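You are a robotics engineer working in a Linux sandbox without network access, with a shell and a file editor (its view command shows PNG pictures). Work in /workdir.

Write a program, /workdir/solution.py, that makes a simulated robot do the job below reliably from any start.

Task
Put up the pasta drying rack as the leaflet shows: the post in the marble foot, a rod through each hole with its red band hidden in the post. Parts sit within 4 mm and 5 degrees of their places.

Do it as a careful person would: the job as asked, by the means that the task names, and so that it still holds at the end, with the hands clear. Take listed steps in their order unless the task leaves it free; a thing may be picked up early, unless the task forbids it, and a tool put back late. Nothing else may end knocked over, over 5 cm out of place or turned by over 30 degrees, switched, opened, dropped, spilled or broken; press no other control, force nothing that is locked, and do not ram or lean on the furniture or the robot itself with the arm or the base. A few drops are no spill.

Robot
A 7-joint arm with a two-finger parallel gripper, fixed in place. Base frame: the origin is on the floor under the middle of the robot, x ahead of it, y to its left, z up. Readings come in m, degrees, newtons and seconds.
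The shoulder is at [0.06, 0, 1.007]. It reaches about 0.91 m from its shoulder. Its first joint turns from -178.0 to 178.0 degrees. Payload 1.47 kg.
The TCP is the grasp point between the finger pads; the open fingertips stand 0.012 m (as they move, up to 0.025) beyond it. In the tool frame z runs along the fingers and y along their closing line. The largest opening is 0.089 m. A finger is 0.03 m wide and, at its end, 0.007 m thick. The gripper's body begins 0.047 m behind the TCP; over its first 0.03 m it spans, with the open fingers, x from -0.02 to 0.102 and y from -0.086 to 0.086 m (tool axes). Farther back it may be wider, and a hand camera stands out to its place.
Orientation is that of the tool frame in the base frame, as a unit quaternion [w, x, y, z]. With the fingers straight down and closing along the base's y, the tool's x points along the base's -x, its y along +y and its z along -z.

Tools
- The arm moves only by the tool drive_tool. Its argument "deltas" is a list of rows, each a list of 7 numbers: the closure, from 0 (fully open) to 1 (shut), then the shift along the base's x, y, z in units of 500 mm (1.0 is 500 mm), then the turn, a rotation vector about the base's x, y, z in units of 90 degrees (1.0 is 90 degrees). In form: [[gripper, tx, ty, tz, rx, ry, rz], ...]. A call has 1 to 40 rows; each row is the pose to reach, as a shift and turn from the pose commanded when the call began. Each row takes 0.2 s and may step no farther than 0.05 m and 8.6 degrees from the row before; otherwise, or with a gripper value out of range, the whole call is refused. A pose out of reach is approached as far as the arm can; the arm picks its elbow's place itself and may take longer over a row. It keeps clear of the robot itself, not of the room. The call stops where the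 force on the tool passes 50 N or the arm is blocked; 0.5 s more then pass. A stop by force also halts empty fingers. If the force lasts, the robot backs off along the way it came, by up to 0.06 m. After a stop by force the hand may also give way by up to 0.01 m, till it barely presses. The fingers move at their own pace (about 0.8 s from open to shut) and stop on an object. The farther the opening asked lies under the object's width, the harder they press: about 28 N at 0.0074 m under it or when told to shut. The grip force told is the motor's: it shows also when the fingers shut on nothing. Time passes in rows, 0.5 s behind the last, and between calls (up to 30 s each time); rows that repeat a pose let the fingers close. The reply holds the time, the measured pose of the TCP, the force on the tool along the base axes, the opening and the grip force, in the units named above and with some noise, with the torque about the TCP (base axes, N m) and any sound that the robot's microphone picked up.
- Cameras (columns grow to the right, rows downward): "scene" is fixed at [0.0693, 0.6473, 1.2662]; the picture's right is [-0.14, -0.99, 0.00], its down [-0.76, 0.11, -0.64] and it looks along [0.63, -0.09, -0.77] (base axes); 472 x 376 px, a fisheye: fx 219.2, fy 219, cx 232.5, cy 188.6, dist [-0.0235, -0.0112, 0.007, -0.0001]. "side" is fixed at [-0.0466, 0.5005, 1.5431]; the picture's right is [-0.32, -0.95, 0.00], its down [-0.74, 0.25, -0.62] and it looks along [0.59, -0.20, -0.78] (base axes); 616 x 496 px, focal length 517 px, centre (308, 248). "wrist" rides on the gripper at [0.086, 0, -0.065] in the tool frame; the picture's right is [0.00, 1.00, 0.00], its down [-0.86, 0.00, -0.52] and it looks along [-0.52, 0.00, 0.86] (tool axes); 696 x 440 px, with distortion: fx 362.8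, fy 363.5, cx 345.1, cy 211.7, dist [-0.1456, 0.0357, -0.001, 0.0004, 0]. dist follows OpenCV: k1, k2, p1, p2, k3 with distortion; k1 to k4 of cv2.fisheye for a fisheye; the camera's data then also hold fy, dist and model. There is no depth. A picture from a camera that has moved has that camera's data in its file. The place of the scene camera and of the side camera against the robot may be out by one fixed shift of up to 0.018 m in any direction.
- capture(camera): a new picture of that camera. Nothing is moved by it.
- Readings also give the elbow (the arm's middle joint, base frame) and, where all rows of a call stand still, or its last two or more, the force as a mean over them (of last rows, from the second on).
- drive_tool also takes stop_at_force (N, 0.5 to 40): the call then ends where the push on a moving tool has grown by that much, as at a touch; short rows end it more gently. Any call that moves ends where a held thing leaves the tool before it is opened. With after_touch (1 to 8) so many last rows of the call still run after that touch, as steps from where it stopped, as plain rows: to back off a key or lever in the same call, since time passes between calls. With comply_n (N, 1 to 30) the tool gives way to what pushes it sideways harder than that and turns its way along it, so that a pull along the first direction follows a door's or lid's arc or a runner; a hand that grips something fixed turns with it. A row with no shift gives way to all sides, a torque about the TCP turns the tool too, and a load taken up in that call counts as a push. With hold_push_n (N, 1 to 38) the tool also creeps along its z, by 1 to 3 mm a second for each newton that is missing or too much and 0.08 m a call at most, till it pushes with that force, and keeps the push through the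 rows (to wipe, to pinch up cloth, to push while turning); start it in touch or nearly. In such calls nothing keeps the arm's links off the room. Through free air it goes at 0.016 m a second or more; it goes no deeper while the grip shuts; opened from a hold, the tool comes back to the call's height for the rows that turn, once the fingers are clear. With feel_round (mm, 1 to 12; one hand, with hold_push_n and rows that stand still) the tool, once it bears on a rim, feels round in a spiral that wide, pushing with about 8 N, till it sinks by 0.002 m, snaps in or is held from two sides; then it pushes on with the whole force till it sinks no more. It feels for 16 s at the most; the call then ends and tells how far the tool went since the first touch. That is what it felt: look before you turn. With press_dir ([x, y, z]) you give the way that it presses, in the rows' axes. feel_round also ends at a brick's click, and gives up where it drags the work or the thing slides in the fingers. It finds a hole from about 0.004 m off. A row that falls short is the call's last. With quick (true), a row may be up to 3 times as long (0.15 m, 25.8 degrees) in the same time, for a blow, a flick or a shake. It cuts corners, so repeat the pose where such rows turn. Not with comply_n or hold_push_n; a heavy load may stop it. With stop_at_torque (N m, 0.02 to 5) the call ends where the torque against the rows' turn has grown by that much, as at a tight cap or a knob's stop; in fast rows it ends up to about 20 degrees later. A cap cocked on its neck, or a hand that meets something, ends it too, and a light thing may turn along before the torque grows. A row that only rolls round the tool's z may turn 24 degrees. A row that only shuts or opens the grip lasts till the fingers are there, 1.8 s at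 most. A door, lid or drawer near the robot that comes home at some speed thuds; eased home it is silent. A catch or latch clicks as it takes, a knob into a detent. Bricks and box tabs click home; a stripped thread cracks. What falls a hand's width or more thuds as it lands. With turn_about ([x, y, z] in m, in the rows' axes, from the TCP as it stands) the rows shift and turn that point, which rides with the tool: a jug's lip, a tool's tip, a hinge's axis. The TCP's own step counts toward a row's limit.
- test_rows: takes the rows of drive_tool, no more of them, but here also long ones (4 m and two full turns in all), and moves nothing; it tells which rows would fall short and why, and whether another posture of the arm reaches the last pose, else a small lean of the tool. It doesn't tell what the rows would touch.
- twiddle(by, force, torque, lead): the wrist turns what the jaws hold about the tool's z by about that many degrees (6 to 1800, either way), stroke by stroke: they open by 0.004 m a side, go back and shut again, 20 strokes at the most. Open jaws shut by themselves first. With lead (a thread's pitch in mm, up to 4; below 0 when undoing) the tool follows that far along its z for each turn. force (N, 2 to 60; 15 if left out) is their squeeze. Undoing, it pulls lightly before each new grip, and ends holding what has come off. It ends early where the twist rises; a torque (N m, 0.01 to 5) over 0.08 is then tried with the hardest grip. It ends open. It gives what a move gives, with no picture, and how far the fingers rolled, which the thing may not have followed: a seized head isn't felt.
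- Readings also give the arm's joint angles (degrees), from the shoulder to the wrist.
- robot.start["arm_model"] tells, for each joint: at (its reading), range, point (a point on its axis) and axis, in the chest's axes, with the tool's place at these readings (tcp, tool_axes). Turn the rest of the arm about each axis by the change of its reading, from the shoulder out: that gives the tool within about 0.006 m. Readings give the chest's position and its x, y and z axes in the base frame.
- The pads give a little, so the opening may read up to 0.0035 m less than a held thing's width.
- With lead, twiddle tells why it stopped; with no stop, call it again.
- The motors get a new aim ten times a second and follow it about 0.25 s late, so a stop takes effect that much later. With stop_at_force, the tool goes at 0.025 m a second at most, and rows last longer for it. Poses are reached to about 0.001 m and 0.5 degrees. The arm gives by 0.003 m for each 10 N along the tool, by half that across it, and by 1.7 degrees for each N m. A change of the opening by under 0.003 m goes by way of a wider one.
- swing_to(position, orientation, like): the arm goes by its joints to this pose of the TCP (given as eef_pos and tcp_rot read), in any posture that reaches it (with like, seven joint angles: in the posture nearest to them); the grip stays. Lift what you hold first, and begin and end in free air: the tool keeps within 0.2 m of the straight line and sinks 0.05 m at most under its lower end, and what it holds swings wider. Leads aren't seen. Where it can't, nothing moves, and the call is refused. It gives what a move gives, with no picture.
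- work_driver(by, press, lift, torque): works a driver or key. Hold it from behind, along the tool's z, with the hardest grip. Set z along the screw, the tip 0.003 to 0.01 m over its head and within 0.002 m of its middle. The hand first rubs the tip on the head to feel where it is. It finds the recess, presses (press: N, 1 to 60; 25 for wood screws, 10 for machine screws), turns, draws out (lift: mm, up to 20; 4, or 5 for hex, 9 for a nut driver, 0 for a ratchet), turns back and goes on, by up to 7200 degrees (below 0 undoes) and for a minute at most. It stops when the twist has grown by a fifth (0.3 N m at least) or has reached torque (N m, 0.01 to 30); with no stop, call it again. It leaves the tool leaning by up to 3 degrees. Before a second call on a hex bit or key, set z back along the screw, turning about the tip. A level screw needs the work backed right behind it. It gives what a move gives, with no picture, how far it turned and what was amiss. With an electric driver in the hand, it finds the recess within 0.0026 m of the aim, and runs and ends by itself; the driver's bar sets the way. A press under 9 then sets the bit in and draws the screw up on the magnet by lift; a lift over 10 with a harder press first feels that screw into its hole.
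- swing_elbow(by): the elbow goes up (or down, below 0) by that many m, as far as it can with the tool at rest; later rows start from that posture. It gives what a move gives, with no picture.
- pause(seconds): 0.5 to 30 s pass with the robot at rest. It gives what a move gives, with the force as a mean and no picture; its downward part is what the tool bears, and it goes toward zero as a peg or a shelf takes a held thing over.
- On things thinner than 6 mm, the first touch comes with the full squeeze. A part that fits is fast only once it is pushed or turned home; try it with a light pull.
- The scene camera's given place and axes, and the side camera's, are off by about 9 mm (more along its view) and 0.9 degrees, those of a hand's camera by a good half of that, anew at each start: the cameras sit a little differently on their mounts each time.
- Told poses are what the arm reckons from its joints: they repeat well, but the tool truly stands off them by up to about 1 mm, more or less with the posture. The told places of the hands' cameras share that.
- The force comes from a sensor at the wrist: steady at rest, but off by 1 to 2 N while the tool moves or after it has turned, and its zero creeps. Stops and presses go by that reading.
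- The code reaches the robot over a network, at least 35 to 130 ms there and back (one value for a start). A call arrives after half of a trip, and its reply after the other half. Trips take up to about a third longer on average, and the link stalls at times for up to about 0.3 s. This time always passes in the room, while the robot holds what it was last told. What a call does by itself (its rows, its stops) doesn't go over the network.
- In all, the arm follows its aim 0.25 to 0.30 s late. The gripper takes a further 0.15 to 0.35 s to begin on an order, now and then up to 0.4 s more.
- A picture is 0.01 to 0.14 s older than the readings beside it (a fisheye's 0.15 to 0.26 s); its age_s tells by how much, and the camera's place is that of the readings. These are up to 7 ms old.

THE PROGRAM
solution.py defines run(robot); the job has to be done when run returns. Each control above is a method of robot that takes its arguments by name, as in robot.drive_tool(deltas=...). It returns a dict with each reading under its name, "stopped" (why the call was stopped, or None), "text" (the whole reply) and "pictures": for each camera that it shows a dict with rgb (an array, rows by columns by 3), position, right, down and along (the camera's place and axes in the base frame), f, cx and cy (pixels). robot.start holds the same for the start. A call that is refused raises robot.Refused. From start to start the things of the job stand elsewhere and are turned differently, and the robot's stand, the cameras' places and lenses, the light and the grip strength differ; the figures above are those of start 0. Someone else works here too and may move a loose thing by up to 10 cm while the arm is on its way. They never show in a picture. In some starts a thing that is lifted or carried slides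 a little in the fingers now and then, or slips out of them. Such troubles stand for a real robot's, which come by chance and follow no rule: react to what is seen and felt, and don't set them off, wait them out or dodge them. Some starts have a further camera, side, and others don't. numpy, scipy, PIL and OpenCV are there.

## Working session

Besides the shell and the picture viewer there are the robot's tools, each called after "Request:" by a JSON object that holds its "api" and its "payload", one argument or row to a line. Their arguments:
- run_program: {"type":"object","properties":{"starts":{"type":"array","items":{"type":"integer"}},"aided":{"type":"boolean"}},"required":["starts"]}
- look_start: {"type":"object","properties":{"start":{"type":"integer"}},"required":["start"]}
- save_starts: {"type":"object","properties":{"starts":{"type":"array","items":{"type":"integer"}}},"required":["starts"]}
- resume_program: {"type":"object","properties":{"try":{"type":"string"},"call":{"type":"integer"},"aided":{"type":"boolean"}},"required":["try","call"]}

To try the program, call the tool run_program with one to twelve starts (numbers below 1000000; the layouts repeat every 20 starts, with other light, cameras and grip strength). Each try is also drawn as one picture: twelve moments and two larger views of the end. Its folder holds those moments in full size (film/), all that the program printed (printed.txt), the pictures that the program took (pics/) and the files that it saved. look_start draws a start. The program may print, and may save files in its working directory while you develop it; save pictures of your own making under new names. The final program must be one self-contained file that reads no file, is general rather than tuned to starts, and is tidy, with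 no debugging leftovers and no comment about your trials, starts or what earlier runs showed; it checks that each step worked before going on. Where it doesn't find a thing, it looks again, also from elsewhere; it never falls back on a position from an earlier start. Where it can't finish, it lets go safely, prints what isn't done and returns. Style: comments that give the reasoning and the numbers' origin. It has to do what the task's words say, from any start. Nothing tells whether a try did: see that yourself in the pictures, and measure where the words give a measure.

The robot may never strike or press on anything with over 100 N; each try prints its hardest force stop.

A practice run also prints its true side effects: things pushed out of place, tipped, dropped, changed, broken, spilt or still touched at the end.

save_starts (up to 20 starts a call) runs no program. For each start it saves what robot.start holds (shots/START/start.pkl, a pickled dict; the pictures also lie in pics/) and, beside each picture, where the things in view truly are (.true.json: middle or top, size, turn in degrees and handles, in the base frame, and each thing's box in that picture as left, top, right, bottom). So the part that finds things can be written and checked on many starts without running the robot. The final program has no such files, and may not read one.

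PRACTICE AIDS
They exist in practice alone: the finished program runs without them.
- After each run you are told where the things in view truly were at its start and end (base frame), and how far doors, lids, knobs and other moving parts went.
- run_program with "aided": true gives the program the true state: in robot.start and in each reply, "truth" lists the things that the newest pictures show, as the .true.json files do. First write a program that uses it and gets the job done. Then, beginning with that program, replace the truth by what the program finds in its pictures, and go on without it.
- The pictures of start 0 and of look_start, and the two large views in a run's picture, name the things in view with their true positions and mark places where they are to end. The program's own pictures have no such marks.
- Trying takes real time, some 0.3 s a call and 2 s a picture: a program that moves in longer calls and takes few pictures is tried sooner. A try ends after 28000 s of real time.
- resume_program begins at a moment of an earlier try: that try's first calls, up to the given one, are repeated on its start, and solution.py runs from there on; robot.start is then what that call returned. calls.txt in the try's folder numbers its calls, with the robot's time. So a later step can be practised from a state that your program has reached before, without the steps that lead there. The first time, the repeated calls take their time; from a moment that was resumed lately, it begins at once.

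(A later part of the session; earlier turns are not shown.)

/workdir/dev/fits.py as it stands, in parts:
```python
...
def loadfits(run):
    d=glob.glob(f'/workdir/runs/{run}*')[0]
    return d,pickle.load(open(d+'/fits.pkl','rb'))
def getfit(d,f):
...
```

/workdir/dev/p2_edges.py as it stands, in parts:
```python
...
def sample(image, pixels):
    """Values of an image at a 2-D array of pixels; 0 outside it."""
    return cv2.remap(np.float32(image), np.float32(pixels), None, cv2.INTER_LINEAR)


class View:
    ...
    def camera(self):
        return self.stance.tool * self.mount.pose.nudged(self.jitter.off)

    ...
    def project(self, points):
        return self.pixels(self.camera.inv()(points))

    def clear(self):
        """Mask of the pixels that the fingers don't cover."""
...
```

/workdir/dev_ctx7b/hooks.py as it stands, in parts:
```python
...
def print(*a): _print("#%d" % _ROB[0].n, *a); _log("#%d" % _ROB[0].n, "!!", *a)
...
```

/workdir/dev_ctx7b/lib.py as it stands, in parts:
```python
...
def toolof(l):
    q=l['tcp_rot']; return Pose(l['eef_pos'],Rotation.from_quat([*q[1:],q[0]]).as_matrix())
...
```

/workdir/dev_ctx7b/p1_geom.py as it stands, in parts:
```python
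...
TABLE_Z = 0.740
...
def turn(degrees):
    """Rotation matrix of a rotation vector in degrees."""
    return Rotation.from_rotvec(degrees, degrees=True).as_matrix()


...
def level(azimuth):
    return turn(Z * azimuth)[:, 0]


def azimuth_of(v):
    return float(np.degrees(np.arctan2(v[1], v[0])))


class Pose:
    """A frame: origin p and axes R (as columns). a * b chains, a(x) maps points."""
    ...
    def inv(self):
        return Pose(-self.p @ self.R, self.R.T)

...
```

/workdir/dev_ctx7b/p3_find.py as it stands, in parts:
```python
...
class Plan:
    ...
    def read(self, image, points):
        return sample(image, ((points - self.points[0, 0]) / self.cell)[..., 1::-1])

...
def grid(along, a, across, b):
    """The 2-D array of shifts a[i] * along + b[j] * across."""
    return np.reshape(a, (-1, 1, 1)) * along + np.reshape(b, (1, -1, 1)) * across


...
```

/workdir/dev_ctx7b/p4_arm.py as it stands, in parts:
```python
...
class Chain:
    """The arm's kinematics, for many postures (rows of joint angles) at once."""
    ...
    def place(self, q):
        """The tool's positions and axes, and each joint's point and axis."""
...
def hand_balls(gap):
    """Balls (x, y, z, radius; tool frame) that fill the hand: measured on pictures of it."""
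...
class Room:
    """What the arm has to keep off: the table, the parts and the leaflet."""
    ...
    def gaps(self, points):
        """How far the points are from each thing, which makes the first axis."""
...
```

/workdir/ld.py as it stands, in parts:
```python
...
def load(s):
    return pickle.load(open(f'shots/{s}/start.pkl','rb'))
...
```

Request:
{"api": "run_program", "payload": {
  "starts": [72,73,74,75,76,77,78,79,80,81,82,83]
}}

```text
start 72: the program ran to its end; ended at 817 s after 395 calls; force stops 0; side effects: none; picture: runs/021_start72/film.png
truly, at the start (base frame, m): rack post middle [0.412, -0.395, 0.758], turned -90.0 degrees; drying rod middle [0.437, 0.244, 0.758], turned -99.0 degrees; drying rod middle [0.43, 0.2, 0.758], turned -99.0 degrees; drying rod middle [0.422, 0.156, 0.758], turned -99.0 degrees; drying rod middle [0.415, 0.111, 0.758], turned -99.0 degrees; drying rod middle [0.401, -0.182, 0.758], turned -86.0 degrees; drying rod middle [0.404, -0.227, 0.758], turned -86.0 degrees; drying rod middle [0.407, -0.272, 0.758], turned -86.0 degrees; drying rod middle [0.41, -0.317, 0.758], turned -86.0 degrees; marble foot middle [0.465, -0.04, 0.756], turned -90.0 degrees; rod rest middle [0.406, -0.25, 0.748], turned -86.0 degrees; leaflet middle [0.755, -0.03, 0.873], turned -88.0 degrees; rod rest middle [0.426, 0.177, 0.748], turned -99.0 degrees
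truly, at the end (base frame, m): rack post middle [0.465, -0.04, 0.889], turned 90.0 degrees; drying rod middle [0.465, -0.04, 1.009], turned -22.0 degrees; drying rod middle [0.466, -0.04, 0.914], turned 45.0 degrees; drying rod middle [0.466, -0.04, 0.895], turned -157.0 degrees; drying rod middle [0.466, -0.041, 0.876], turned 0.0 degrees; drying rod middle [0.465, -0.04, 0.933], turned 68.0 degrees; drying rod middle [0.464, -0.039, 0.952], turned -90.0 degrees; drying rod middle [0.466, -0.039, 0.971], turned 112.0 degrees; drying rod middle [0.466, -0.038, 0.99], turned 135.0 degrees; leaflet middle [0.755, -0.03, 0.873], turned -88.0 degrees; marble foot middle [0.465, -0.04, 0.756], turned -90.0 degrees; rod rest middle [0.426, 0.177, 0.748], turned -99.0 degrees
#90 Setback: the tenon didn't go into the socket.
#395 The rack is up.
#395 real 1530 cpu 116 pics 76

start 73: the program ran to its end; ended at 763 s after 362 calls; force stops 0; side effects: none; picture: runs/021_start73/film.png
truly, at the start (base frame, m): rack post middle [0.642, 0.082, 0.758], turned -45.0 degrees; drying rod middle [0.207, 0.577, 0.758], turned -52.0 degrees; drying rod middle [0.235, 0.541, 0.758], turned -52.0 degrees; drying rod middle [0.262, 0.506, 0.758], turned -52.0 degrees; drying rod middle [0.29, 0.471, 0.758], turned -52.0 degrees; drying rod middle [0.54, 0.313, 0.758], turned -43.0 degrees; drying rod middle [0.573, 0.282, 0.758], turned -43.0 degrees; drying rod middle [0.605, 0.251, 0.758], turned -43.0 degrees; drying rod middle [0.638, 0.22, 0.758], turned -43.0 degrees; rod rest middle [0.59, 0.266, 0.748], turned -43.0 degrees; marble foot middle [0.428, 0.371, 0.756], turned -45.0 degrees
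truly, at the end (base frame, m): rack post middle [0.428, 0.372, 0.889], turned -45.0 degrees; drying rod middle [0.428, 0.372, 0.933], turned -67.0 degrees; drying rod middle [0.428, 0.371, 0.914], turned 90.0 degrees; drying rod middle [0.429, 0.372, 0.895], turned -113.0 degrees; drying rod middle [0.428, 0.372, 0.876], turned -135.0 degrees; drying rod middle [0.426, 0.371, 0.952], turned -45.0 degrees; drying rod middle [0.428, 0.373, 0.971], turned 158.0 degrees; drying rod middle [0.427, 0.372, 0.99], turned 0.0 degrees; drying rod middle [0.428, 0.371, 1.009], turned 23.0 degrees; rod rest middle [0.59, 0.266, 0.748], turned -43.0 degrees; marble foot middle [0.428, 0.371, 0.756], turned -45.0 degrees
#126 Setback: the part has left the fingers.
#362 The rack is up.
#362 real 1264 cpu 102 pics 76

start 74: the program ran to its end; ended at 765 s after 343 calls; force stops 0; side effects: none; picture: runs/021_start74/film.png
truly, at the start (base frame, m): rack post middle [0.748, 0.047, 0.758], turned -45.0 degrees; drying rod middle [0.283, 0.525, 0.758], turned -65.0 degrees; drying rod middle [0.302, 0.484, 0.758], turned -65.0 degrees; drying rod middle [0.32, 0.443, 0.758], turned -65.0 degrees; drying rod middle [0.339, 0.403, 0.758], turned -65.0 degrees; drying rod middle [0.6, 0.223, 0.758], turned -45.0 degrees; drying rod middle [0.631, 0.191, 0.758], turned -45.0 degrees; drying rod middle [0.663, 0.16, 0.758], turned -45.0 degrees; drying rod middle [0.695, 0.128, 0.758], turned -45.0 degrees; rod rest middle [0.648, 0.175, 0.748], turned -45.0 degrees; marble foot middle [0.534, 0.336, 0.756], turned -45.0 degrees
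truly, at the end (base frame, m): rack post middle [0.534, 0.336, 0.889], turned -45.0 degrees; drying rod middle [0.534, 0.337, 0.933], turned 113.0 degrees; drying rod middle [0.535, 0.337, 0.914], turned 90.0 degrees; drying rod middle [0.535, 0.336, 0.895], turned 68.0 degrees; drying rod middle [0.534, 0.336, 0.876], turned -134.0 degrees; drying rod middle [0.534, 0.337, 0.952], turned -44.0 degrees; drying rod middle [0.534, 0.337, 0.971], turned -22.0 degrees; drying rod middle [0.533, 0.337, 0.99], turned 1.0 degrees; drying rod middle [0.534, 0.337, 1.009], turned 23.0 degrees; marble foot middle [0.534, 0.336, 0.756], turned -45.0 degrees; rod rest middle [0.312, 0.463, 0.748], turned -65.0 degrees; rod rest middle [0.648, 0.175, 0.748], turned -45.0 degrees
#343 The rack is up.
#343 real 1292 cpu 87 pics 69

start 75: the program ran to its end; ended at 764 s after 376 calls; force stops 0; side effects: none; picture: runs/021_start75/film.png
truly, at the start (base frame, m): rack post middle [0.412, -0.445, 0.758], turned -90.0 degrees; drying rod middle [0.473, 0.247, 0.758], turned -99.0 degrees; drying rod middle [0.465, 0.203, 0.758], turned -99.0 degrees; drying rod middle [0.458, 0.158, 0.758], turned -99.0 degrees; drying rod middle [0.45, 0.114, 0.758], turned -99.0 degrees; drying rod middle [0.432, -0.238, 0.758], turned -95.0 degrees; drying rod middle [0.428, -0.283, 0.758], turned -95.0 degrees; drying rod middle [0.424, -0.328, 0.758], turned -95.0 degrees; drying rod middle [0.42, -0.373, 0.758], turned -95.0 degrees; marble foot middle [0.465, -0.09, 0.756], turned -90.0 degrees; leaflet middle [0.716, -0.201, 0.873], turned -100.0 degrees; rod rest middle [0.461, 0.179, 0.748], turned -99.0 degrees; rod rest middle [0.426, -0.307, 0.748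], turned -95.0 degrees
truly, at the end (base frame, m): rack post middle [0.465, -0.09, 0.889], turned 90.0 degrees; drying rod middle [0.465, -0.091, 1.009], turned 157.0 degrees; drying rod middle [0.465, -0.091, 0.952], turned -90.0 degrees; drying rod middle [0.466, -0.09, 0.914], turned 45.0 degrees; drying rod middle [0.466, -0.09, 0.895], turned 22.0 degrees; drying rod middle [0.465, -0.089, 0.876], turned 180.0 degrees; drying rod middle [0.465, -0.09, 0.933], turned -113.0 degrees; drying rod middle [0.466, -0.09, 0.971], turned 112.0 degrees; drying rod middle [0.466, -0.09, 0.99], turned 135.0 degrees; marble foot middle [0.465, -0.09, 0.756], turned -90.0 degrees; leaflet middle [0.728, -0.204, 0.873], turned -101.0 degrees; rod rest middle [0.461, 0.179, 0.748], turned -99.0 degrees
#376 The rack is up.
#376 real 1365 cpu 120 pics 77

start 76: the program ran to its end; ended at 862 s after 395 calls; force stops 0; side effects: none; picture: runs/021_start76/film.png
truly, at the start (base frame, m): rack post middle [0.412, -0.395, 0.758], turned -90.0 degrees; drying rod middle [0.375, 0.259, 0.758], turned -68.0 degrees; drying rod middle [0.392, 0.217, 0.758], turned -68.0 degrees; drying rod middle [0.409, 0.176, 0.758], turned -68.0 degrees; drying rod middle [0.426, 0.134, 0.758], turned -68.0 degrees; drying rod middle [0.393, -0.192, 0.758], turned -92.0 degrees; drying rod middle [0.392, -0.237, 0.758], turned -92.0 degrees; drying rod middle [0.39, -0.282, 0.758], turned -92.0 degrees; drying rod middle [0.388, -0.327, 0.758], turned -92.0 degrees; rod rest middle [0.391, -0.26, 0.748], turned -92.0 degrees; marble foot middle [0.465, -0.04, 0.756], turned -90.0 degrees
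truly, at the end (base frame, m): rack post middle [0.465, -0.04, 0.889], turned 90.0 degrees; drying rod middle [0.465, -0.041, 1.009], turned -22.0 degrees; drying rod middle [0.466, -0.04, 0.914], turned 45.0 degrees; drying rod middle [0.466, -0.041, 0.895], turned 23.0 degrees; drying rod middle [0.466, -0.04, 0.876], turned 0.0 degrees; drying rod middle [0.465, -0.039, 0.933], turned -112.0 degrees; drying rod middle [0.466, -0.039, 0.952], turned -90.0 degrees; drying rod middle [0.465, -0.041, 0.971], turned 112.0 degrees; drying rod middle [0.465, -0.04, 0.99], turned 135.0 degrees; leaflet middle [0.733, -0.004, 0.873], turned -90.0 degrees; marble foot middle [0.465, -0.04, 0.756], turned -90.0 degrees; rod rest middle [0.401, 0.195, 0.748], turned -68.0 degrees
#395 The rack is up.
#395 real 1437 cpu 122 pics 76

start 77: the program ran to its end; ended at 777 s after 345 calls; force stops 0; side effects: none; picture: runs/021_start77/film.png
truly, at the start (base frame, m): rack post middle [0.462, -0.445, 0.758], turned -90.0 degrees; drying rod middle [0.406, 0.229, 0.758], turned -65.0 degrees; drying rod middle [0.425, 0.189, 0.758], turned -65.0 degrees; drying rod middle [0.444, 0.148, 0.758], turned -65.0 degrees; drying rod middle [0.463, 0.107, 0.758], turned -65.0 degrees; drying rod middle [0.464, -0.231, 0.758], turned -77.0 degrees; drying rod middle [0.474, -0.275, 0.758], turned -77.0 degrees; drying rod middle [0.485, -0.319, 0.758], turned -77.0 degrees; drying rod middle [0.495, -0.362, 0.758], turned -77.0 degrees; rod rest middle [0.48, -0.298, 0.748], turned -77.0 degrees
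truly, at the end (base frame, m): rack post middle [0.515, -0.09, 0.889], turned 90.0 degrees; drying rod middle [0.517, -0.09, 0.933], turned 67.0 degrees; drying rod middle [0.516, -0.091, 0.914], turned 45.0 degrees; drying rod middle [0.516, -0.091, 0.895], turned 23.0 degrees; drying rod middle [0.515, -0.09, 0.876], turned 0.0 degrees; drying rod middle [0.514, -0.09, 0.952], turned -91.0 degrees; drying rod middle [0.515, -0.09, 0.971], turned -68.0 degrees; drying rod middle [0.515, -0.09, 0.99], turned 135.0 degrees; drying rod middle [0.516, -0.089, 1.009], turned 158.0 degrees; marble foot middle [0.515, -0.09, 0.756], turned -90.0 degrees; rod rest middle [0.48, -0.298, 0.748], turned -77.0 degrees
#345 The rack is up.
#345 real 1318 cpu 112 pics 69

start 78: the program ran to its end; ended at 819 s after 376 calls; force stops 0; side effects: none; picture: runs/021_start78/film.png
truly, at the start (base frame, m): rack post middle [0.783, 0.082, 0.758], turned -45.0 degrees; drying rod middle [0.271, 0.513, 0.758], turned -18.0 degrees; drying rod middle [0.314, 0.5, 0.758], turned -18.0 degrees; drying rod middle [0.357, 0.486, 0.758], turned -18.0 degrees; drying rod middle [0.4, 0.472, 0.758], turned -18.0 degrees; drying rod middle [0.633, 0.244, 0.758], turned -39.0 degrees; drying rod middle [0.668, 0.215, 0.758], turned -39.0 degrees; drying rod middle [0.703, 0.187, 0.758], turned -39.0 degrees; drying rod middle [0.738, 0.159, 0.758], turned -39.0 degrees; rod rest middle [0.336, 0.493, 0.748], turned -18.0 degrees; marble foot middle [0.569, 0.371, 0.756], turned -45.0 degrees
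truly, at the end (base frame, m): rack post middle [0.569, 0.372, 0.889], turned -45.0 degrees; drying rod middle [0.57, 0.371, 0.933], turned 113.0 degrees; drying rod middle [0.569, 0.371, 0.914], turned -90.0 degrees; drying rod middle [0.57, 0.371, 0.895], turned -112.0 degrees; drying rod middle [0.57, 0.371, 0.876], turned -134.0 degrees; drying rod middle [0.57, 0.371, 0.952], turned -44.0 degrees; drying rod middle [0.57, 0.372, 0.971], turned -22.0 degrees; drying rod middle [0.57, 0.372, 0.99], turned 1.0 degrees; drying rod middle [0.57, 0.37, 1.009], turned 24.0 degrees; marble foot middle [0.569, 0.371, 0.756], turned -45.0 degrees; rod rest middle [0.686, 0.2, 0.748], turned -39.0 degrees; leaflet middle [0.789, 0.51, 0.873], turned -55.0 degrees
#376 The rack is up.
#376 real 1386 cpu 96 pics 77

start 79: the program ran to its end; ended at 735 s after 336 calls; force stops 0; side effects: none; picture: runs/021_start79/film.png
truly, at the start (base frame, m): rack post middle [0.462, -0.495, 0.758], turned -90.0 degrees; drying rod middle [0.475, 0.17, 0.758], turned -63.0 degrees; drying rod middle [0.495, 0.13, 0.758], turned -63.0 degrees; drying rod middle [0.515, 0.089, 0.758], turned -63.0 degrees; drying rod middle [0.536, 0.049, 0.758], turned -63.0 degrees; drying rod middle [0.456, -0.274, 0.758], turned -87.0 degrees; drying rod middle [0.458, -0.319, 0.758], turned -87.0 degrees; drying rod middle [0.461, -0.364, 0.758], turned -87.0 degrees; drying rod middle [0.463, -0.409, 0.758], turned -87.0 degrees; rod rest middle [0.459, -0.342, 0.748], turned -87.0 degrees; marble foot middle [0.515, -0.14, 0.756], turned -90.0 degrees
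truly, at the end (base frame, m): rack post middle [0.515, -0.14, 0.889], turned -90.0 degrees; drying rod middle [0.515, -0.14, 1.009], turned -22.0 degrees; drying rod middle [0.516, -0.14, 0.914], turned 45.0 degrees; drying rod middle [0.516, -0.141, 0.895], turned 23.0 degrees; drying rod middle [0.516, -0.141, 0.876], turned 0.0 degrees; drying rod middle [0.516, -0.14, 0.933], turned -112.0 degrees; drying rod middle [0.515, -0.139, 0.952], turned -90.0 degrees; drying rod middle [0.515, -0.139, 0.971], turned 113.0 degrees; drying rod middle [0.516, -0.139, 0.99], turned 135.0 degrees; marble foot middle [0.515, -0.14, 0.756], turned -90.0 degrees; rod rest middle [0.459, -0.342, 0.748], turned -87.0 degrees
#336 The rack is up.
#336 real 1262 cpu 106 pics 69

start 80: the program ran to its end; ended at 858 s after 371 calls; force stops 0; side effects: none; picture: runs/021_start80/film.png
truly, at the start (base frame, m): rack post middle [0.748, 0.118, 0.758], turned -45.0 degrees; drying rod middle [0.331, 0.612, 0.758], turned -58.0 degrees; drying rod middle [0.355, 0.573, 0.758], turned -58.0 degrees; drying rod middle [0.379, 0.535, 0.758], turned -58.0 degrees; drying rod middle [0.403, 0.497, 0.758], turned -58.0 degrees; drying rod middle [0.673, 0.321, 0.758], turned -44.0 degrees; drying rod middle [0.706, 0.29, 0.758], turned -44.0 degrees; drying rod middle [0.739, 0.259, 0.758], turned -44.0 degrees; drying rod middle [0.771, 0.228, 0.758], turned -44.0 degrees; marble foot middle [0.534, 0.407, 0.756], turned -45.0 degrees; rod rest middle [0.368, 0.553, 0.748], turned -58.0 degrees
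truly, at the end (base frame, m): rack post middle [0.534, 0.407, 0.889], turned -45.0 degrees; drying rod middle [0.534, 0.407, 0.933], turned -67.0 degrees; drying rod middle [0.534, 0.407, 0.914], turned -90.0 degrees; drying rod middle [0.534, 0.407, 0.895], turned -112.0 degrees; drying rod middle [0.534, 0.406, 0.876], turned -133.0 degrees; drying rod middle [0.534, 0.406, 0.952], turned -44.0 degrees; drying rod middle [0.534, 0.406, 0.971], turned -22.0 degrees; drying rod middle [0.534, 0.407, 0.99], turned 1.0 degrees; drying rod middle [0.534, 0.406, 1.009], turned 23.0 degrees; marble foot middle [0.534, 0.407, 0.756], turned -45.0 degrees; rod rest middle [0.723, 0.274, 0.748], turned -44.0 degrees
#371 The rack is up.
#371 real 1322 cpu 92 pics 73

start 81: the program ran to its end; ended at 748 s after 364 calls; force stops 0; side effects: none; picture: runs/021_start81/film.png
truly, at the start (base frame, m): rack post middle [0.412, -0.345, 0.758], turned -90.0 degrees; drying rod middle [0.383, 0.331, 0.758], turned -69.0 degrees; drying rod middle [0.4, 0.289, 0.758], turned -69.0 degrees; drying rod middle [0.416, 0.247, 0.758], turned -69.0 degrees; drying rod middle [0.433, 0.205, 0.758], turned -69.0 degrees; drying rod middle [0.459, -0.133, 0.758], turned -84.0 degrees; drying rod middle [0.464, -0.178, 0.758], turned -84.0 degrees; drying rod middle [0.468, -0.223, 0.758], turned -84.0 degrees; drying rod middle [0.473, -0.268, 0.758], turned -84.0 degrees; rod rest middle [0.408, 0.267, 0.748], turned -69.0 degrees; marble foot middle [0.465, 0.01, 0.756], turned -90.0 degrees; leaflet middle [0.735, 0.059, 0.873], turned -96.0 degrees
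truly, at the end (base frame, m): rack post middle [0.465, 0.01, 0.889], turned 90.0 degrees; drying rod middle [0.465, 0.009, 1.009], turned -22.0 degrees; drying rod middle [0.464, 0.009, 0.99], turned -45.0 degrees; drying rod middle [0.466, 0.009, 0.914], turned 44.0 degrees; drying rod middle [0.465, 0.009, 0.895], turned 23.0 degrees; drying rod middle [0.464, 0.01, 0.876], turned -180.0 degrees; drying rod middle [0.463, 0.01, 0.933], turned -112.0 degrees; drying rod middle [0.464, 0.01, 0.952], turned -90.0 degrees; drying rod middle [0.465, 0.01, 0.971], turned 113.0 degrees; leaflet middle [0.74, 0.057, 0.873], turned -95.0 degrees; marble foot middle [0.465, 0.01, 0.756], turned -90.0 degrees; rod rest middle [0.408, 0.267, 0.748], turned -69.0 degrees
#364 The rack is up.
#364 real 1264 cpu 113 pics 74

start 82: the program ran to its end; ended at 736 s after 344 calls; force stops 0; side effects: none; picture: runs/021_start82/film.png
truly, at the start (base frame, m): rack post middle [0.462, -0.345, 0.758], turned -90.0 degrees; drying rod middle [0.48, 0.304, 0.758], turned -115.0 degrees; drying rod middle [0.461, 0.263, 0.758], turned -115.0 degrees; drying rod middle [0.441, 0.222, 0.758], turned -115.0 degrees; drying rod middle [0.422, 0.181, 0.758], turned -115.0 degrees; drying rod middle [0.401, -0.139, 0.758], turned -81.0 degrees; drying rod middle [0.408, -0.183, 0.758], turned -81.0 degrees; drying rod middle [0.415, -0.227, 0.758], turned -81.0 degrees; drying rod middle [0.422, -0.272, 0.758], turned -81.0 degrees; rod rest middle [0.412, -0.206, 0.748], turned -81.0 degrees; marble foot middle [0.515, 0.01, 0.756], turned -90.0 degrees
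truly, at the end (base frame, m): rack post middle [0.515, 0.01, 0.889], turned 90.0 degrees; drying rod middle [0.515, 0.009, 1.009], turned 158.0 degrees; drying rod middle [0.516, 0.01, 0.933], turned 66.0 degrees; drying rod middle [0.516, 0.01, 0.914], turned -135.0 degrees; drying rod middle [0.516, 0.009, 0.895], turned -157.0 degrees; drying rod middle [0.515, 0.011, 0.876], turned -179.0 degrees; drying rod middle [0.515, 0.01, 0.952], turned 90.0 degrees; drying rod middle [0.514, 0.01, 0.971], turned 113.0 degrees; drying rod middle [0.514, 0.01, 0.99], turned 135.0 degrees; marble foot middle [0.515, 0.01, 0.756], turned -90.0 degrees; rod rest middle [0.451, 0.241, 0.748], turned -115.0 degrees
#344 The rack is up.
#344 real 1242 cpu 116 pics 71

start 83: the program ran to its end; ended at 806 s after 378 calls; force stops 0; side effects: none; picture: runs/021_start83/film.png
truly, at the start (base frame, m): rack post middle [0.462, -0.545, 0.758], turned -90.0 degrees; drying rod middle [0.46, 0.121, 0.758], turned -97.0 degrees; drying rod middle [0.454, 0.077, 0.758], turned -97.0 degrees; drying rod middle [0.448, 0.032, 0.758], turned -97.0 degrees; drying rod middle [0.442, -0.013, 0.758], turned -97.0 degrees; drying rod middle [0.479, -0.313, 0.758], turned -93.0 degrees; drying rod middle [0.477, -0.358, 0.758], turned -93.0 degrees; drying rod middle [0.474, -0.403, 0.758], turned -93.0 degrees; drying rod middle [0.471, -0.448, 0.758], turned -93.0 degrees; rod rest middle [0.451, 0.053, 0.748], turned -97.0 degrees; marble foot middle [0.515, -0.19, 0.756], turned -90.0 degrees; leaflet middle [0.79, -0.241, 0.873], turned -92.0 degrees; rod rest middle [0.475, -0.382, 0.748], turned -93.0 degrees
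truly, at the end (base frame, m): rack post middle [0.515, -0.19, 0.889], turned -90.0 degrees; drying rod middle [0.515, -0.189, 0.933], turned 68.0 degrees; drying rod middle [0.516, -0.19, 0.914], turned 46.0 degrees; drying rod middle [0.516, -0.189, 0.895], turned 23.0 degrees; drying rod middle [0.516, -0.19, 0.876], turned 1.0 degrees; drying rod middle [0.515, -0.19, 0.952], turned -90.0 degrees; drying rod middle [0.515, -0.189, 0.971], turned -67.0 degrees; drying rod middle [0.516, -0.19, 0.99], turned 136.0 degrees; drying rod middle [0.516, -0.189, 1.009], turned -21.0 degrees; marble foot middle [0.515, -0.19, 0.756], turned -90.0 degrees; rod rest middle [0.475, -0.382, 0.748], turned -93.0 degrees
#378 The rack is up.
#378 real 1315 cpu 117 pics 74
```

```bash
cd /workdir; f(){ awk -F'[# ]' "\$2>=$2 && \$2<=$3" runs/$1/trace.txt | grep -v 'sits\|costs\| post <\|REFUSED' | cut -c1-150; echo; }; f 021_start72 0 125 | grep -v 'travel \[-*[0-9.]* [0-9]*\]'; grep 'survey' runs/021_start{75,81}/trace.txt runs/020_start61/trace.txt | cut -c1-200
```

```text
#10 survey <462.8 -39.6 769.9 | 0.00 0.00 -0.10> <657.9 -38.4 740.0 | 0.00 0.00 2.40> 8 [0.4121 -0.3936 0.7582]
#25 mount <-1.7 -0.1 0.6 | -0.07 0.01 -0.44> [-0 0.03 -0.11 0 0.09 -0.06 -0] <465.7 -39.6 771.9 | 0.00 0.00 0.23> [1 0.99 0.99 0.95 0.93 0.96 0.94 0.9
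#28 post [0.412 -0.3958 0.759] 0.9786
#29 travel [0.115 -25] 0.29 [-37 35 -5 89 -14 74 144] 1
#37 held <-0.1 -0.1 0.1 | 0.08 -0.13 0.03> 49 0.9796 0.0347
#37 travel 0 0.26 [5 38 0 73 -14 126 -6] 2
#42 held <-2.4 -0.2 0.0 | 0.24 -0.28 -0.06> 51 0.9608 0.0347
#44 stopped: stopped in row 21: limit [-0.1, 0.5, 0.1]
#46 stopped: stopped in row 4: limit [0.9, -1.4, 0.9]
#47 stopped: stopped in row 3: limit [0.4, -1.4, -2.6]
#49 stopped: stopped in row 14: limit [-0.1, -0.2, 0.7]
#49 touch 0.0029 sunk 0.0167 [-0.1 -0.2 0.7]
#52 held <1.3 0.2 -6.8 | -0.38 1.22 0.05> 50 0.96 0.0353
#54 stopped: stopped in row 20: limit [-0.2, 0.0, 0.1]
#56 stopped: stopped in row 4: limit [0.5, -1.0, 0.1]
#59 stopped: stopped in row 4: limit [-0.1, -0.7, 0.2]
#59 touch 0.0014 sunk 0.0026 [-0.1 -0.7 0.2]
#62 held <2.1 0.1 -0.1 | -0.01 -0.78 0.02> 49 0.9796 0.0353
#64 stopped: stopped in row 21: limit [0.0, 0.1, 0.4]
#66 stopped: stopped in row 4: limit [0.7, -1.2, 0.2]
#69 stopped: stopped in row 5: limit [0.7, -1.6, -6.9]
#69 touch 0.0033 sunk 0.0058 [0.7 -1.6 -6.9]
#72 held <2.9 0.3 -0.1 | 0.12 -1.16 -0.13> 50 0.92 0.0353
#74 stopped: stopped in row 22: limit [-0.3, 0.2, 0.2]
#79 stopped: stopped in row 5: limit [0.3, -0.2, 0.2]
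#79 touch 0.0016 sunk 0.0018 [0.3 -0.2 0.2]
#82 held <0.3 0.6 0.2 | 0.32 -0.25 -0.08> 49 0.9796 0.0353
#84 stopped: stopped in row 21: limit [-0.1, -0.1, 0.4]
#86 stopped: stopped in row 4: limit [0.6, -1.5, 0.1]
#87 stopped: stopped in row 3: limit [0.2, 0.0, 0.5]
#89 stopped: stopped in row 4: limit [-0.3, -0.1, 0.4]
#89 touch 0.0032 sunk 0.0022 [-0.3 -0.1 0.4]
#90 !! Setback: the tenon didn't go into the socket.
#94 held <1.9 0.7 0.2 | 0.32 -0.86 -0.01> 49 0.9592 0.0353
#98 travel 0 0.21 [9 40 -5 71 -13 128 -8] 1
#102 held <-4.1 -0.9 -0.2 | -0.27 1.24 0.03> 51 0.9804 0.0353
#104 stopped: stopped in row 21: limit [0.0, 0.4, 0.2]
#109 stopped: stopped in row 16: limit [-0.1, -0.2, 0.4]
#109 touch 0.0029 sunk 0.0237 [-0.1 -0.2 0.4]
#119 travel [-0.05 20 0 1] 0.49 [29 16 -20 117 13 65 11] 1
#122 rod <0.5 -1.5 -0.7 | -0.02 -0.19 -0.00> 0.7586 67 1

runs/021_start75/trace.txt:#7 survey <463.0 -104.1 771.3 | -0.00 0.00 0.15> <613.8 -196.1 740.0 | 0.00 0.00 -10.50> 8 [0.4024 -0.4566 0.7581]
runs/021_start81/trace.txt:#7 survey <466.5 13.9 771.3 | 0.00 0.00 0.66> <644.6 72.5 740.0 | 0.00 0.00 -6.03> 8 [0.4156 -0.3425 0.7599]
runs/020_start61/trace.txt:#10 survey <458.9 11.1 763.9 | 0.00 0.00 -0.26> <634.5 68.8 740.0 | 0.00 0.00 -6.43> 8 [0.4096 -0.3419 0.7522]
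runs/020_start61/trace.txt:#368 survey <465.3 9.5 771.7 | -0.00 0.00 -0.05> <641.4 65.3 740.0 | 0.00 0.00 -4.67> 1 [0.465 0.0095 0.8885]
```

View /workdir/runs/021_start75/film.png

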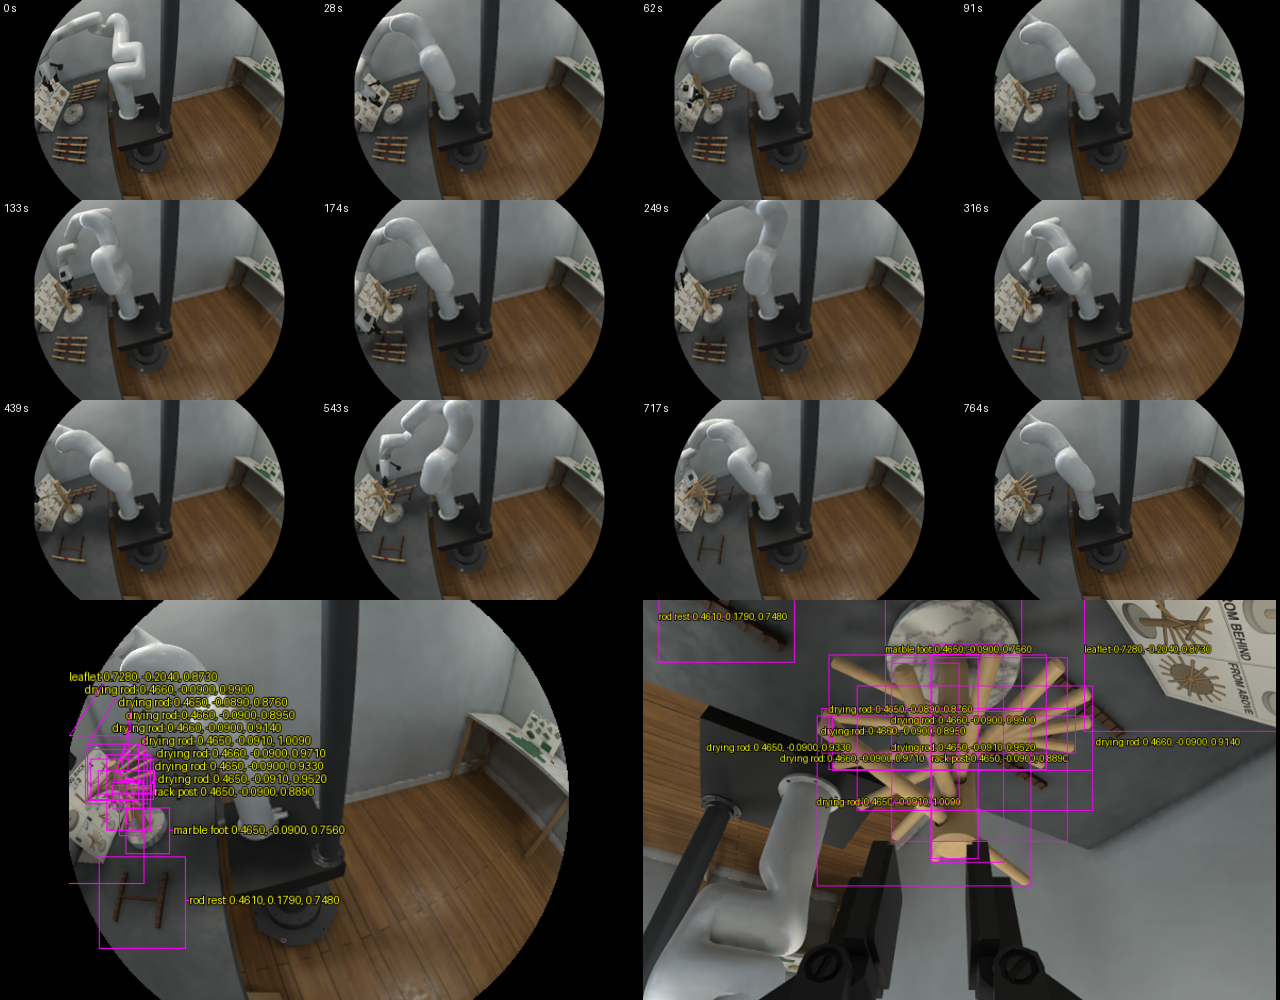

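```bash
cd /workdir; cat dev/sw.py | head -30; cat > dev/t33.py <<'EOF'
from lib import *
import re
def parse(run):
    out=[]
    for b in open(f'/workdir/runs/{run}/texts.txt').read().split('\n#'):
        b=b.lstrip('#'); g=lambda k: eval(re.search(k+r': (.*)',b)[1])
        n,name=b.split()[:2]
        out.append((int(n),name,toolof({'tcp_rot':g('tcp_rot'),'eef_pos':g('eef_pos')}),np.array(g('joint angles')),g('finger_gap'),g('wrist_force'),g('time_s')))
    return out
if __name__=='__main__':
  from ld import load
  ch=Chain(load(0))
  for run,c,yaw in (('021_start75',(0.716,-0.201),-10),('021_start81',(0.735,0.059),-6),('020_start61',(0.735,0.059),-6)):
    room=Room([],Pose(np.r_[c,TABLE_Z]-0.0965*level(yaw),turn(Z*yaw))); L=parse(run); print(run)
    for a,b in zip(L,L[1:]):
        q=np.linspace(a[3],b[3],30); p,R,pts,ax=ch.place(q); B=hand_balls(b[4])
        g=room.gaps(p[:,None]+B[:,:3]@R.transpose(0,2,1))[1]-B[:,3]
        links=np.concatenate([pts[:,5:6]-np.array([0,.09,.18,.27])[:,None]*ax[:,4:5],pts[:,3:4]],1); gl=room.gaps(links)[1]-0.065
        i,j=np.unravel_index(g.argmin(),g.shape)
        if min(g.min(),gl.min())<0.02: print('  ',b[0],b[1],b[6],'hand %.3f'%g.min(),i,B[j].round(3),'links %.3f'%gl.min(),b[4],b[5])
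EOF
python3 dev/t33.py
```

```text
import re,glob,sys,ast,numpy as np
def calls(run):
    t=open(glob.glob(f'/workdir/runs/{run}*/texts.txt')[0]).read()
    out=[]
    for b in re.split(r'(?m)^#(?=\d+ )',t)[1:]:
        L=b.split('\n'); n,name,kw=L[0].split(' ',2); d=dict(n=int(n),name=name,kw=ast.literal_eval(kw))
        for l in L[1:]:
            if ': ' in l:
                k,v=l.split(': ',1)
                try: d[k]=np.array(ast.literal_eval(v))
                except Exception: d[k]=v
        out.append(d)
    return out
if __name__=='__main__':
    C=calls(sys.argv[1])
    for a,b in zip(C,C[1:]):
        if b['name']=='swing_to' and int(sys.argv[2])<=b['n']<=int(sys.argv[3]):
            dq=b['joint angles']-a['joint angles']
            print(b['n'],'dt %.1f'%(b['time_s']-a['time_s']),'dq',np.int32(dq),'dp %.2f'%np.linalg.norm(b['eef_pos']-a['eef_pos']),'miss',np.int32(np.round(b['joint angles']-b['kw']['like'])))
021_start75
   48 drive_tool 81.8 hand -0.003 23 [ 0.     0.    -0.245  0.058] links 0.053 0.0704 [0.1, 0.2, -0.2]
   49 swing_to 84.6 hand -0.001 0 [ 0.     0.    -0.245  0.058] links 0.056 0.0704 [0.9, -1.3, 0.2]
   251 drive_tool 508.7 hand 0.015 29 [ 0.091  0.    -0.079  0.023] links 0.157 0.0244 [-0.1, -0.1, -0.1]
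   252 drive_tool 510.1 hand 0.015 0 [ 0.091  0.    -0.079  0.023] links 0.157 0.0116 [-0.1, -0.2, 0.0]
   253 drive_tool 512.4 hand 0.015 0 [ 0.091  0.    -0.079  0.023] links 0.157 0.0116 [0.0, -0.1, -0.5]
   278 drive_tool 565.4 hand 0.012 29 [ 0.091  0.    -0.079  0.023] links 0.151 0.0236 [-0.1, -0.3, -0.1]
   279 drive_tool 567.0 hand 0.011 29 [ 0.091  0.    -0.079  0.023] links 0.151 0.0116 [-0.2, -0.3, -0.1]
   280 drive_tool 569.2 hand 0.011 0 [ 0.091  0.    -0.079  0.023] links 0.151 0.0116 [-0.1, -0.4, -0.3]
021_start81
   49 drive_tool 83.0 hand 0.020 27 [ 0.     0.    -0.245  0.058] links 0.080 0.0704 [0.2, 0.1, -0.3]
   50 swing_to 86.4 hand 0.020 0 [ 0.     0.    -0.245  0.058] links 0.080 0.0704 [-0.6, 0.3, -0.1]
   60 drive_tool 106.4 hand 0.007 29 [ 0.091  0.    -0.079  0.023] links 0.152 0.0244 [0.0, -0.3, 0.0]
   61 drive_tool 108.0 hand 0.007 0 [ 0.091  0.    -0.079  0.023] links 0.152 0.0116 [0.1, -0.2, 0.0]
   62 drive_tool 110.2 hand 0.007 0 [ 0.091  0.    -0.079  0.023] links 0.152 0.0116 [0.2, -0.3, -0.3]
   197 drive_tool 397.0 hand 0.016 29 [ 0.091  0.    -0.079  0.023] links 0.139 0.012 [-0.8, 0.3, 0.5]
   198 drive_tool 400.5 hand 0.016 0 [ 0.091  0.    -0.079  0.023] links 0.139 0.012 [0.3, 0.3, -0.3]
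020_start61
   50 drive_tool 85.1 hand 0.012 29 [ 0.     0.    -0.245  0.058] links 0.066 0.0347 [-0.1, -1.3, 0.6]
   51 drive_tool 86.7 hand 0.012 0 [ 0.     0.    -0.245  0.058] links 0.066 0.0703 [0.0, 0.2, -0.1]
   52 drive_tool 89.2 hand -0.009 25 [ 0.     0.    -0.245  0.058] links 0.046 0.0703 [-0.1, 0.4, 0.4]
   53 swing_to 92.1 hand -0.009 0 [ 0.     0.    -0.245  0.058] links 0.046 0.0703 [-0.9, 0.8, -1.3]
   64 drive_tool 112.2 hand 0.007 29 [ 0.091  0.    -0.079  0.023] links 0.153 0.0241 [0.2, 0.0, 0.0]
   65 drive_tool 113.8 hand 0.007 0 [ 0.091  0.    -0.079  0.023] links 0.153 0.0116 [0.2, -0.1, 0.1]
   66 drive_tool 116.0 hand 0.007 0 [ 0.091  0.    -0.079  0.023] links 0.153 0.0116 [0.1, -0.1, -0.2]
```

```bash
cd /workdir; cat > dev/t34.py <<'EOF'
from fits import *
for run,f,c,yaw in (('021_start75',(0.465,-0.09),(0.716,-0.201),-10),('021_start81',(0.465,0.01),(0.735,0.059),-6),('020_start61',(0.465,0.01),(0.735,0.059),-6)):
    d,F=loadfits(run); seen=set(); L=Pose(np.r_[c,TABLE_Z]-0.0965*level(yaw),turn(Z*yaw)); out=[]
    for x in F:
        if x['call']<21 or x['views'][-1][0] in seen: continue
        V,P=getfit(d,x)
        for v,m in zip(V,x['views']):
            if m[0] in seen: continue
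            seen.add(m[0]); xs=np.arange(-0.02,0.03,0.0005); pts=L(grid(X,xs,Y,np.linspace(-.19,.19,80))); px=v.project(pts)
            ok=(sample(v.clear(),px)>0.99).all(0)
            if ok.sum()<25 or L.inv()(v.camera.p)[0]>0: continue
            g=np.gradient(sample(v.channels[...,1],px),axis=0)[:,ok]; pk=xs[g.argmax(0)]*1000
            if np.percentile(pk,70)-np.percentile(pk,30)<4: out.append('%d:%.0f'%(x['call'],np.median(pk)))
    print(run,' '.join(out))
EOF
python3 dev/t34.py
```

```text
021_start75 22:4 22:9 22:6 22:6 22:5 25:7 55:3 55:1 71:4 77:7 83:4 96:11 99:11 105:8 121:3 135:6 138:14 150:2 198:15 209:16 236:16 247:16 260:16 263:20 269:18 287:14 290:19 296:17 301:15 314:29 319:29 324:17 327:15 338:14 344:14 344:14 347:14 357:13 360:15 370:16 376:15 376:13
021_start81 22:3 22:5 22:7 22:4 22:5 55:3 69:1 72:4 78:5 86:3 96:4 111:10 117:7 123:3 133:3 150:12 217:11 227:9 256:11 266:10 295:7 305:7 318:9 344:10 347:9 358:8 364:8
020_start61 22:3 22:3 22:4 22:4 22:5 25:4 59:2 73:-0 76:3 82:4 88:1 99:2 121:9 124:10 130:7 135:1 157:2 173:10 230:6 258:7 269:6 286:8 297:5 307:3 320:6 334:5 345:7 359:6 362:6 368:6 384:7 387:5 398:5 404:3
```

```bash
cd /workdir; f(){ awk -F'[# ]' "\$2>=$2 && \$2<=$3" runs/$1/trace.txt | grep -v 'sits\|costs\| post <\|REFUSED\|held' | grep -v 'travel \[-*[0-9.]* [0-9]*\]' | cut -c1-120; echo; }; f 021_start75 150 198; f 021_start81 175 217; python3 - <<'EOF'
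import sys; sys.path.insert(0,'/workdir/dev')
from t33 import *
for run,a,b in (('021_start75',152,198),('021_start81',185,210)):
    for l in parse(run):
        if a<=l[0]<=b and l[1]!='pause': print(l[0],l[1],l[2].p.round(3),int(azimuth_of(-l[2].R[:,0])),l[4],l[5])
EOF
```

```text
#150 travel [0.03 20 0 1] 2 [-29 18 -6 114 -8 64 -25] 2
#154 rod <0.4 1.2 -0.9 | 0.00 -0.04 0.00> 0.7583 51 1
#159 route [0.03 True]
#159 travel [180 0.4] 0.91 [-8 41 1 49 4 107 15] 3
#167 on line [3.479 0.4242 159.4]
#168 route [0.03 True]
#168 travel [180 -0.4] 0.42 [-26 36 0 56 -1 107 -5] 1
#174 on line [2.196 -0.944 160.1]
#176 stopped: stopped in row 16: limit [0.5, 0.0, 0.2]
#176 JAM 3 <1.4 0.3 -139.0 | -0.26 -0.14 -0.06> [0.2 0.2 -0.5]
#178 pushed 3 <-7.7 -0.4 -160.0 | -0.11 2.80 0.13> [-0.2 -0.2 0.5]
#180 route [0.03 True]
#180 travel [180 -0.4] 0.42 [-25 38 0 53 -1 109 -3] 1
#186 on line [0.1507 0.4607 159.7]
#189 pushed 3 <4.7 0.5 -69.4 | -0.03 -2.92 -0.12> [-0.7 -0 0.1]
#192 on line [-0.7756 -0.3074 70.01]
#198 travel [0 [-0.105 20] 0] 1.07 [7 -40 -13 147 -17 55 -154] 2

#179 on line [4.806 0.7827 159.7]
#180 route [0.03 True]
#180 travel [180 -0.4] 0.42 [-16 26 -2 71 2 103 3] 1
#186 on line [3.782 -0.3403 160.4]
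#187 route [0.03 True]
#187 travel [180 -0.4] 0.42 [-16 29 -1 68 3 105 5] 1
#193 on line [1.964 -0.1654 159.8]
#195 stopped: stopped in row 15: limit [2.6, -0.1, 1.7]
#195 JAM 3 <1.5 -0.6 -139.5 | -0.25 0.01 -0.08> [1.7 0.9 -2.4]
#197 pushed 3 <-9.5 0.3 -157.7 | 0.23 2.86 -0.00> [0.5 -0 0.9]
#199 route [0.03 True]
#199 travel [180 -0.4] 0.42 [-16 32 0 65 2 107 7] 1
#205 on line [0.1336 0.9034 159.7]
#208 pushed 3 <4.8 -0.0 -70.0 | 0.09 -3.05 0.07> [-0.5 -0.1 -0.1]
#211 on line [0.04 0.0782 70.49]
#217 travel [180 [-0.055 20] 0] 0.49 [-6 38 -1 53 5 108 14] 1

152 swing_to [ 0.404 -0.282  0.836] 175 0.0236 [-0.3, -0.5, 0.9]
155 drive_tool [ 0.405 -0.281  0.776] 175 0.0236 [0.0, 0.4, 0.0]
156 drive_tool [ 0.405 -0.281  0.776] 175 0.0116 [0.0, 0.4, -0.1]
157 drive_tool [ 0.405 -0.281  0.836] 175 0.0116 [0.0, 0.3, -0.2]
160 swing_to [ 0.468 -0.251  1.119] -178 0.0116 [0.0, 0.2, 0.0]
161 swing_to [ 0.573 -0.064  1.205] 156 0.0116 [0.8, 0.6, -0.2]
162 swing_to [ 0.627 -0.054  1.002] 158 0.0116 [0.0, 0.4, -0.5]
165 drive_tool [ 0.59  -0.142  0.952] 158 0.0116 [-0.3, 0.5, 0.1]
168 drive_tool [ 0.6   -0.146  0.981] 158 0.0116 [-0.1, 0.6, -0.3]
169 swing_to [ 0.545 -0.253  1.018] 158 0.0116 [0.1, 0.3, -0.1]
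172 drive_tool [ 0.591 -0.141  0.951] 157 0.0116 [-1.7, 0.5, 0.2]
175 drive_tool [ 0.587 -0.139  0.95 ] 157 0.0116 [0.0, 0.5, -0.3]
176 drive_tool [ 0.572 -0.134  0.952] 157 0.0116 [0.5, 0.0, 0.2]
177 drive_tool [ 0.58  -0.137  0.95 ] 157 0.0116 [0.0, 0.1, -0.2]
178 drive_tool [ 0.592 -0.142  0.944] 157 0.0116 [-0.5, 0.0, -0.2]
179 drive_tool [ 0.592 -0.142  0.95 ] 157 0.0116 [0.1, -0.1, -0.3]
180 drive_tool [ 0.6   -0.145  0.98 ] 157 0.0116 [0.0, -0.2, -0.8]
181 swing_to [ 0.551 -0.241  1.01 ] 157 0.0116 [0.0, -0.3, -0.4]
184 drive_tool [ 0.591 -0.142  0.951] 157 0.0116 [-0.2, -0.2, -0.3]
187 drive_tool [ 0.587 -0.139  0.95 ] 157 0.0116 [0.2, -0.1, -0.2]
188 drive_tool [ 0.51  -0.108  0.954] 157 0.0116 [0.1, -0.4, -0.2]
189 drive_tool [ 0.507 -0.106  0.954] 157 0.0116 [-0.1, 0.0, -0.7]
190 drive_tool [ 0.508 -0.107  0.951] 157 0.0116 [-0.1, 0.0, 0.0]
193 drive_tool [ 0.508 -0.107  0.95 ] 157 0.0236 [-0.2, 0.2, 0.0]
194 drive_tool [ 0.534 -0.118  1.014] 157 0.0236 [0.1, 0.1, 0.1]
195 swing_to [ 0.545 -0.025  1.11 ] -129 0.0236 [-0.1, -0.2, -0.1]
196 swing_to [0.503 0.023 1.122] -112 0.0236 [0.0, -0.4, 0.1]
187 drive_tool [ 0.601 -0.046  0.979] 157 0.012 [0.2, 0.1, -0.4]
188 swing_to [ 0.551 -0.139  1.008] 157 0.012 [0.0, -0.1, -0.6]
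191 drive_tool [ 0.591 -0.042  0.948] 157 0.012 [-0.1, -0.1, -0.4]
194 drive_tool [ 0.586 -0.039  0.948] 157 0.012 [0.0, -0.1, -0.7]
195 drive_tool [ 0.572 -0.034  0.95 ] 157 0.012 [2.6, -0.1, 1.7]
196 drive_tool [ 0.579 -0.035  0.946] 157 0.012 [0.3, 0.1, 0.1]
197 drive_tool [ 0.59 -0.04  0.94] 157 0.012 [-0.8, 0.3, 0.5]
198 drive_tool [ 0.589 -0.04   0.946] 157 0.012 [0.3, 0.3, -0.3]
199 drive_tool [ 0.599 -0.044  0.976] 157 0.012 [0.4, 0.1, -0.5]
200 swing_to [ 0.556 -0.128  0.999] 157 0.012 [0.3, 0.1, -0.2]
203 drive_tool [ 0.592 -0.041  0.948] 158 0.012 [0.3, -0.1, -0.7]
206 drive_tool [ 0.586 -0.039  0.948] 158 0.012 [0.0, 0.0, -0.4]
207 drive_tool [ 0.511 -0.008  0.952] 157 0.012 [0.1, 0.3, -0.6]
208 drive_tool [ 0.508 -0.007  0.952] 157 0.012 [0.1, -0.1, -0.5]
209 drive_tool [ 0.509 -0.007  0.948] 158 0.012 [0.1, -0.1, 1.0]
```

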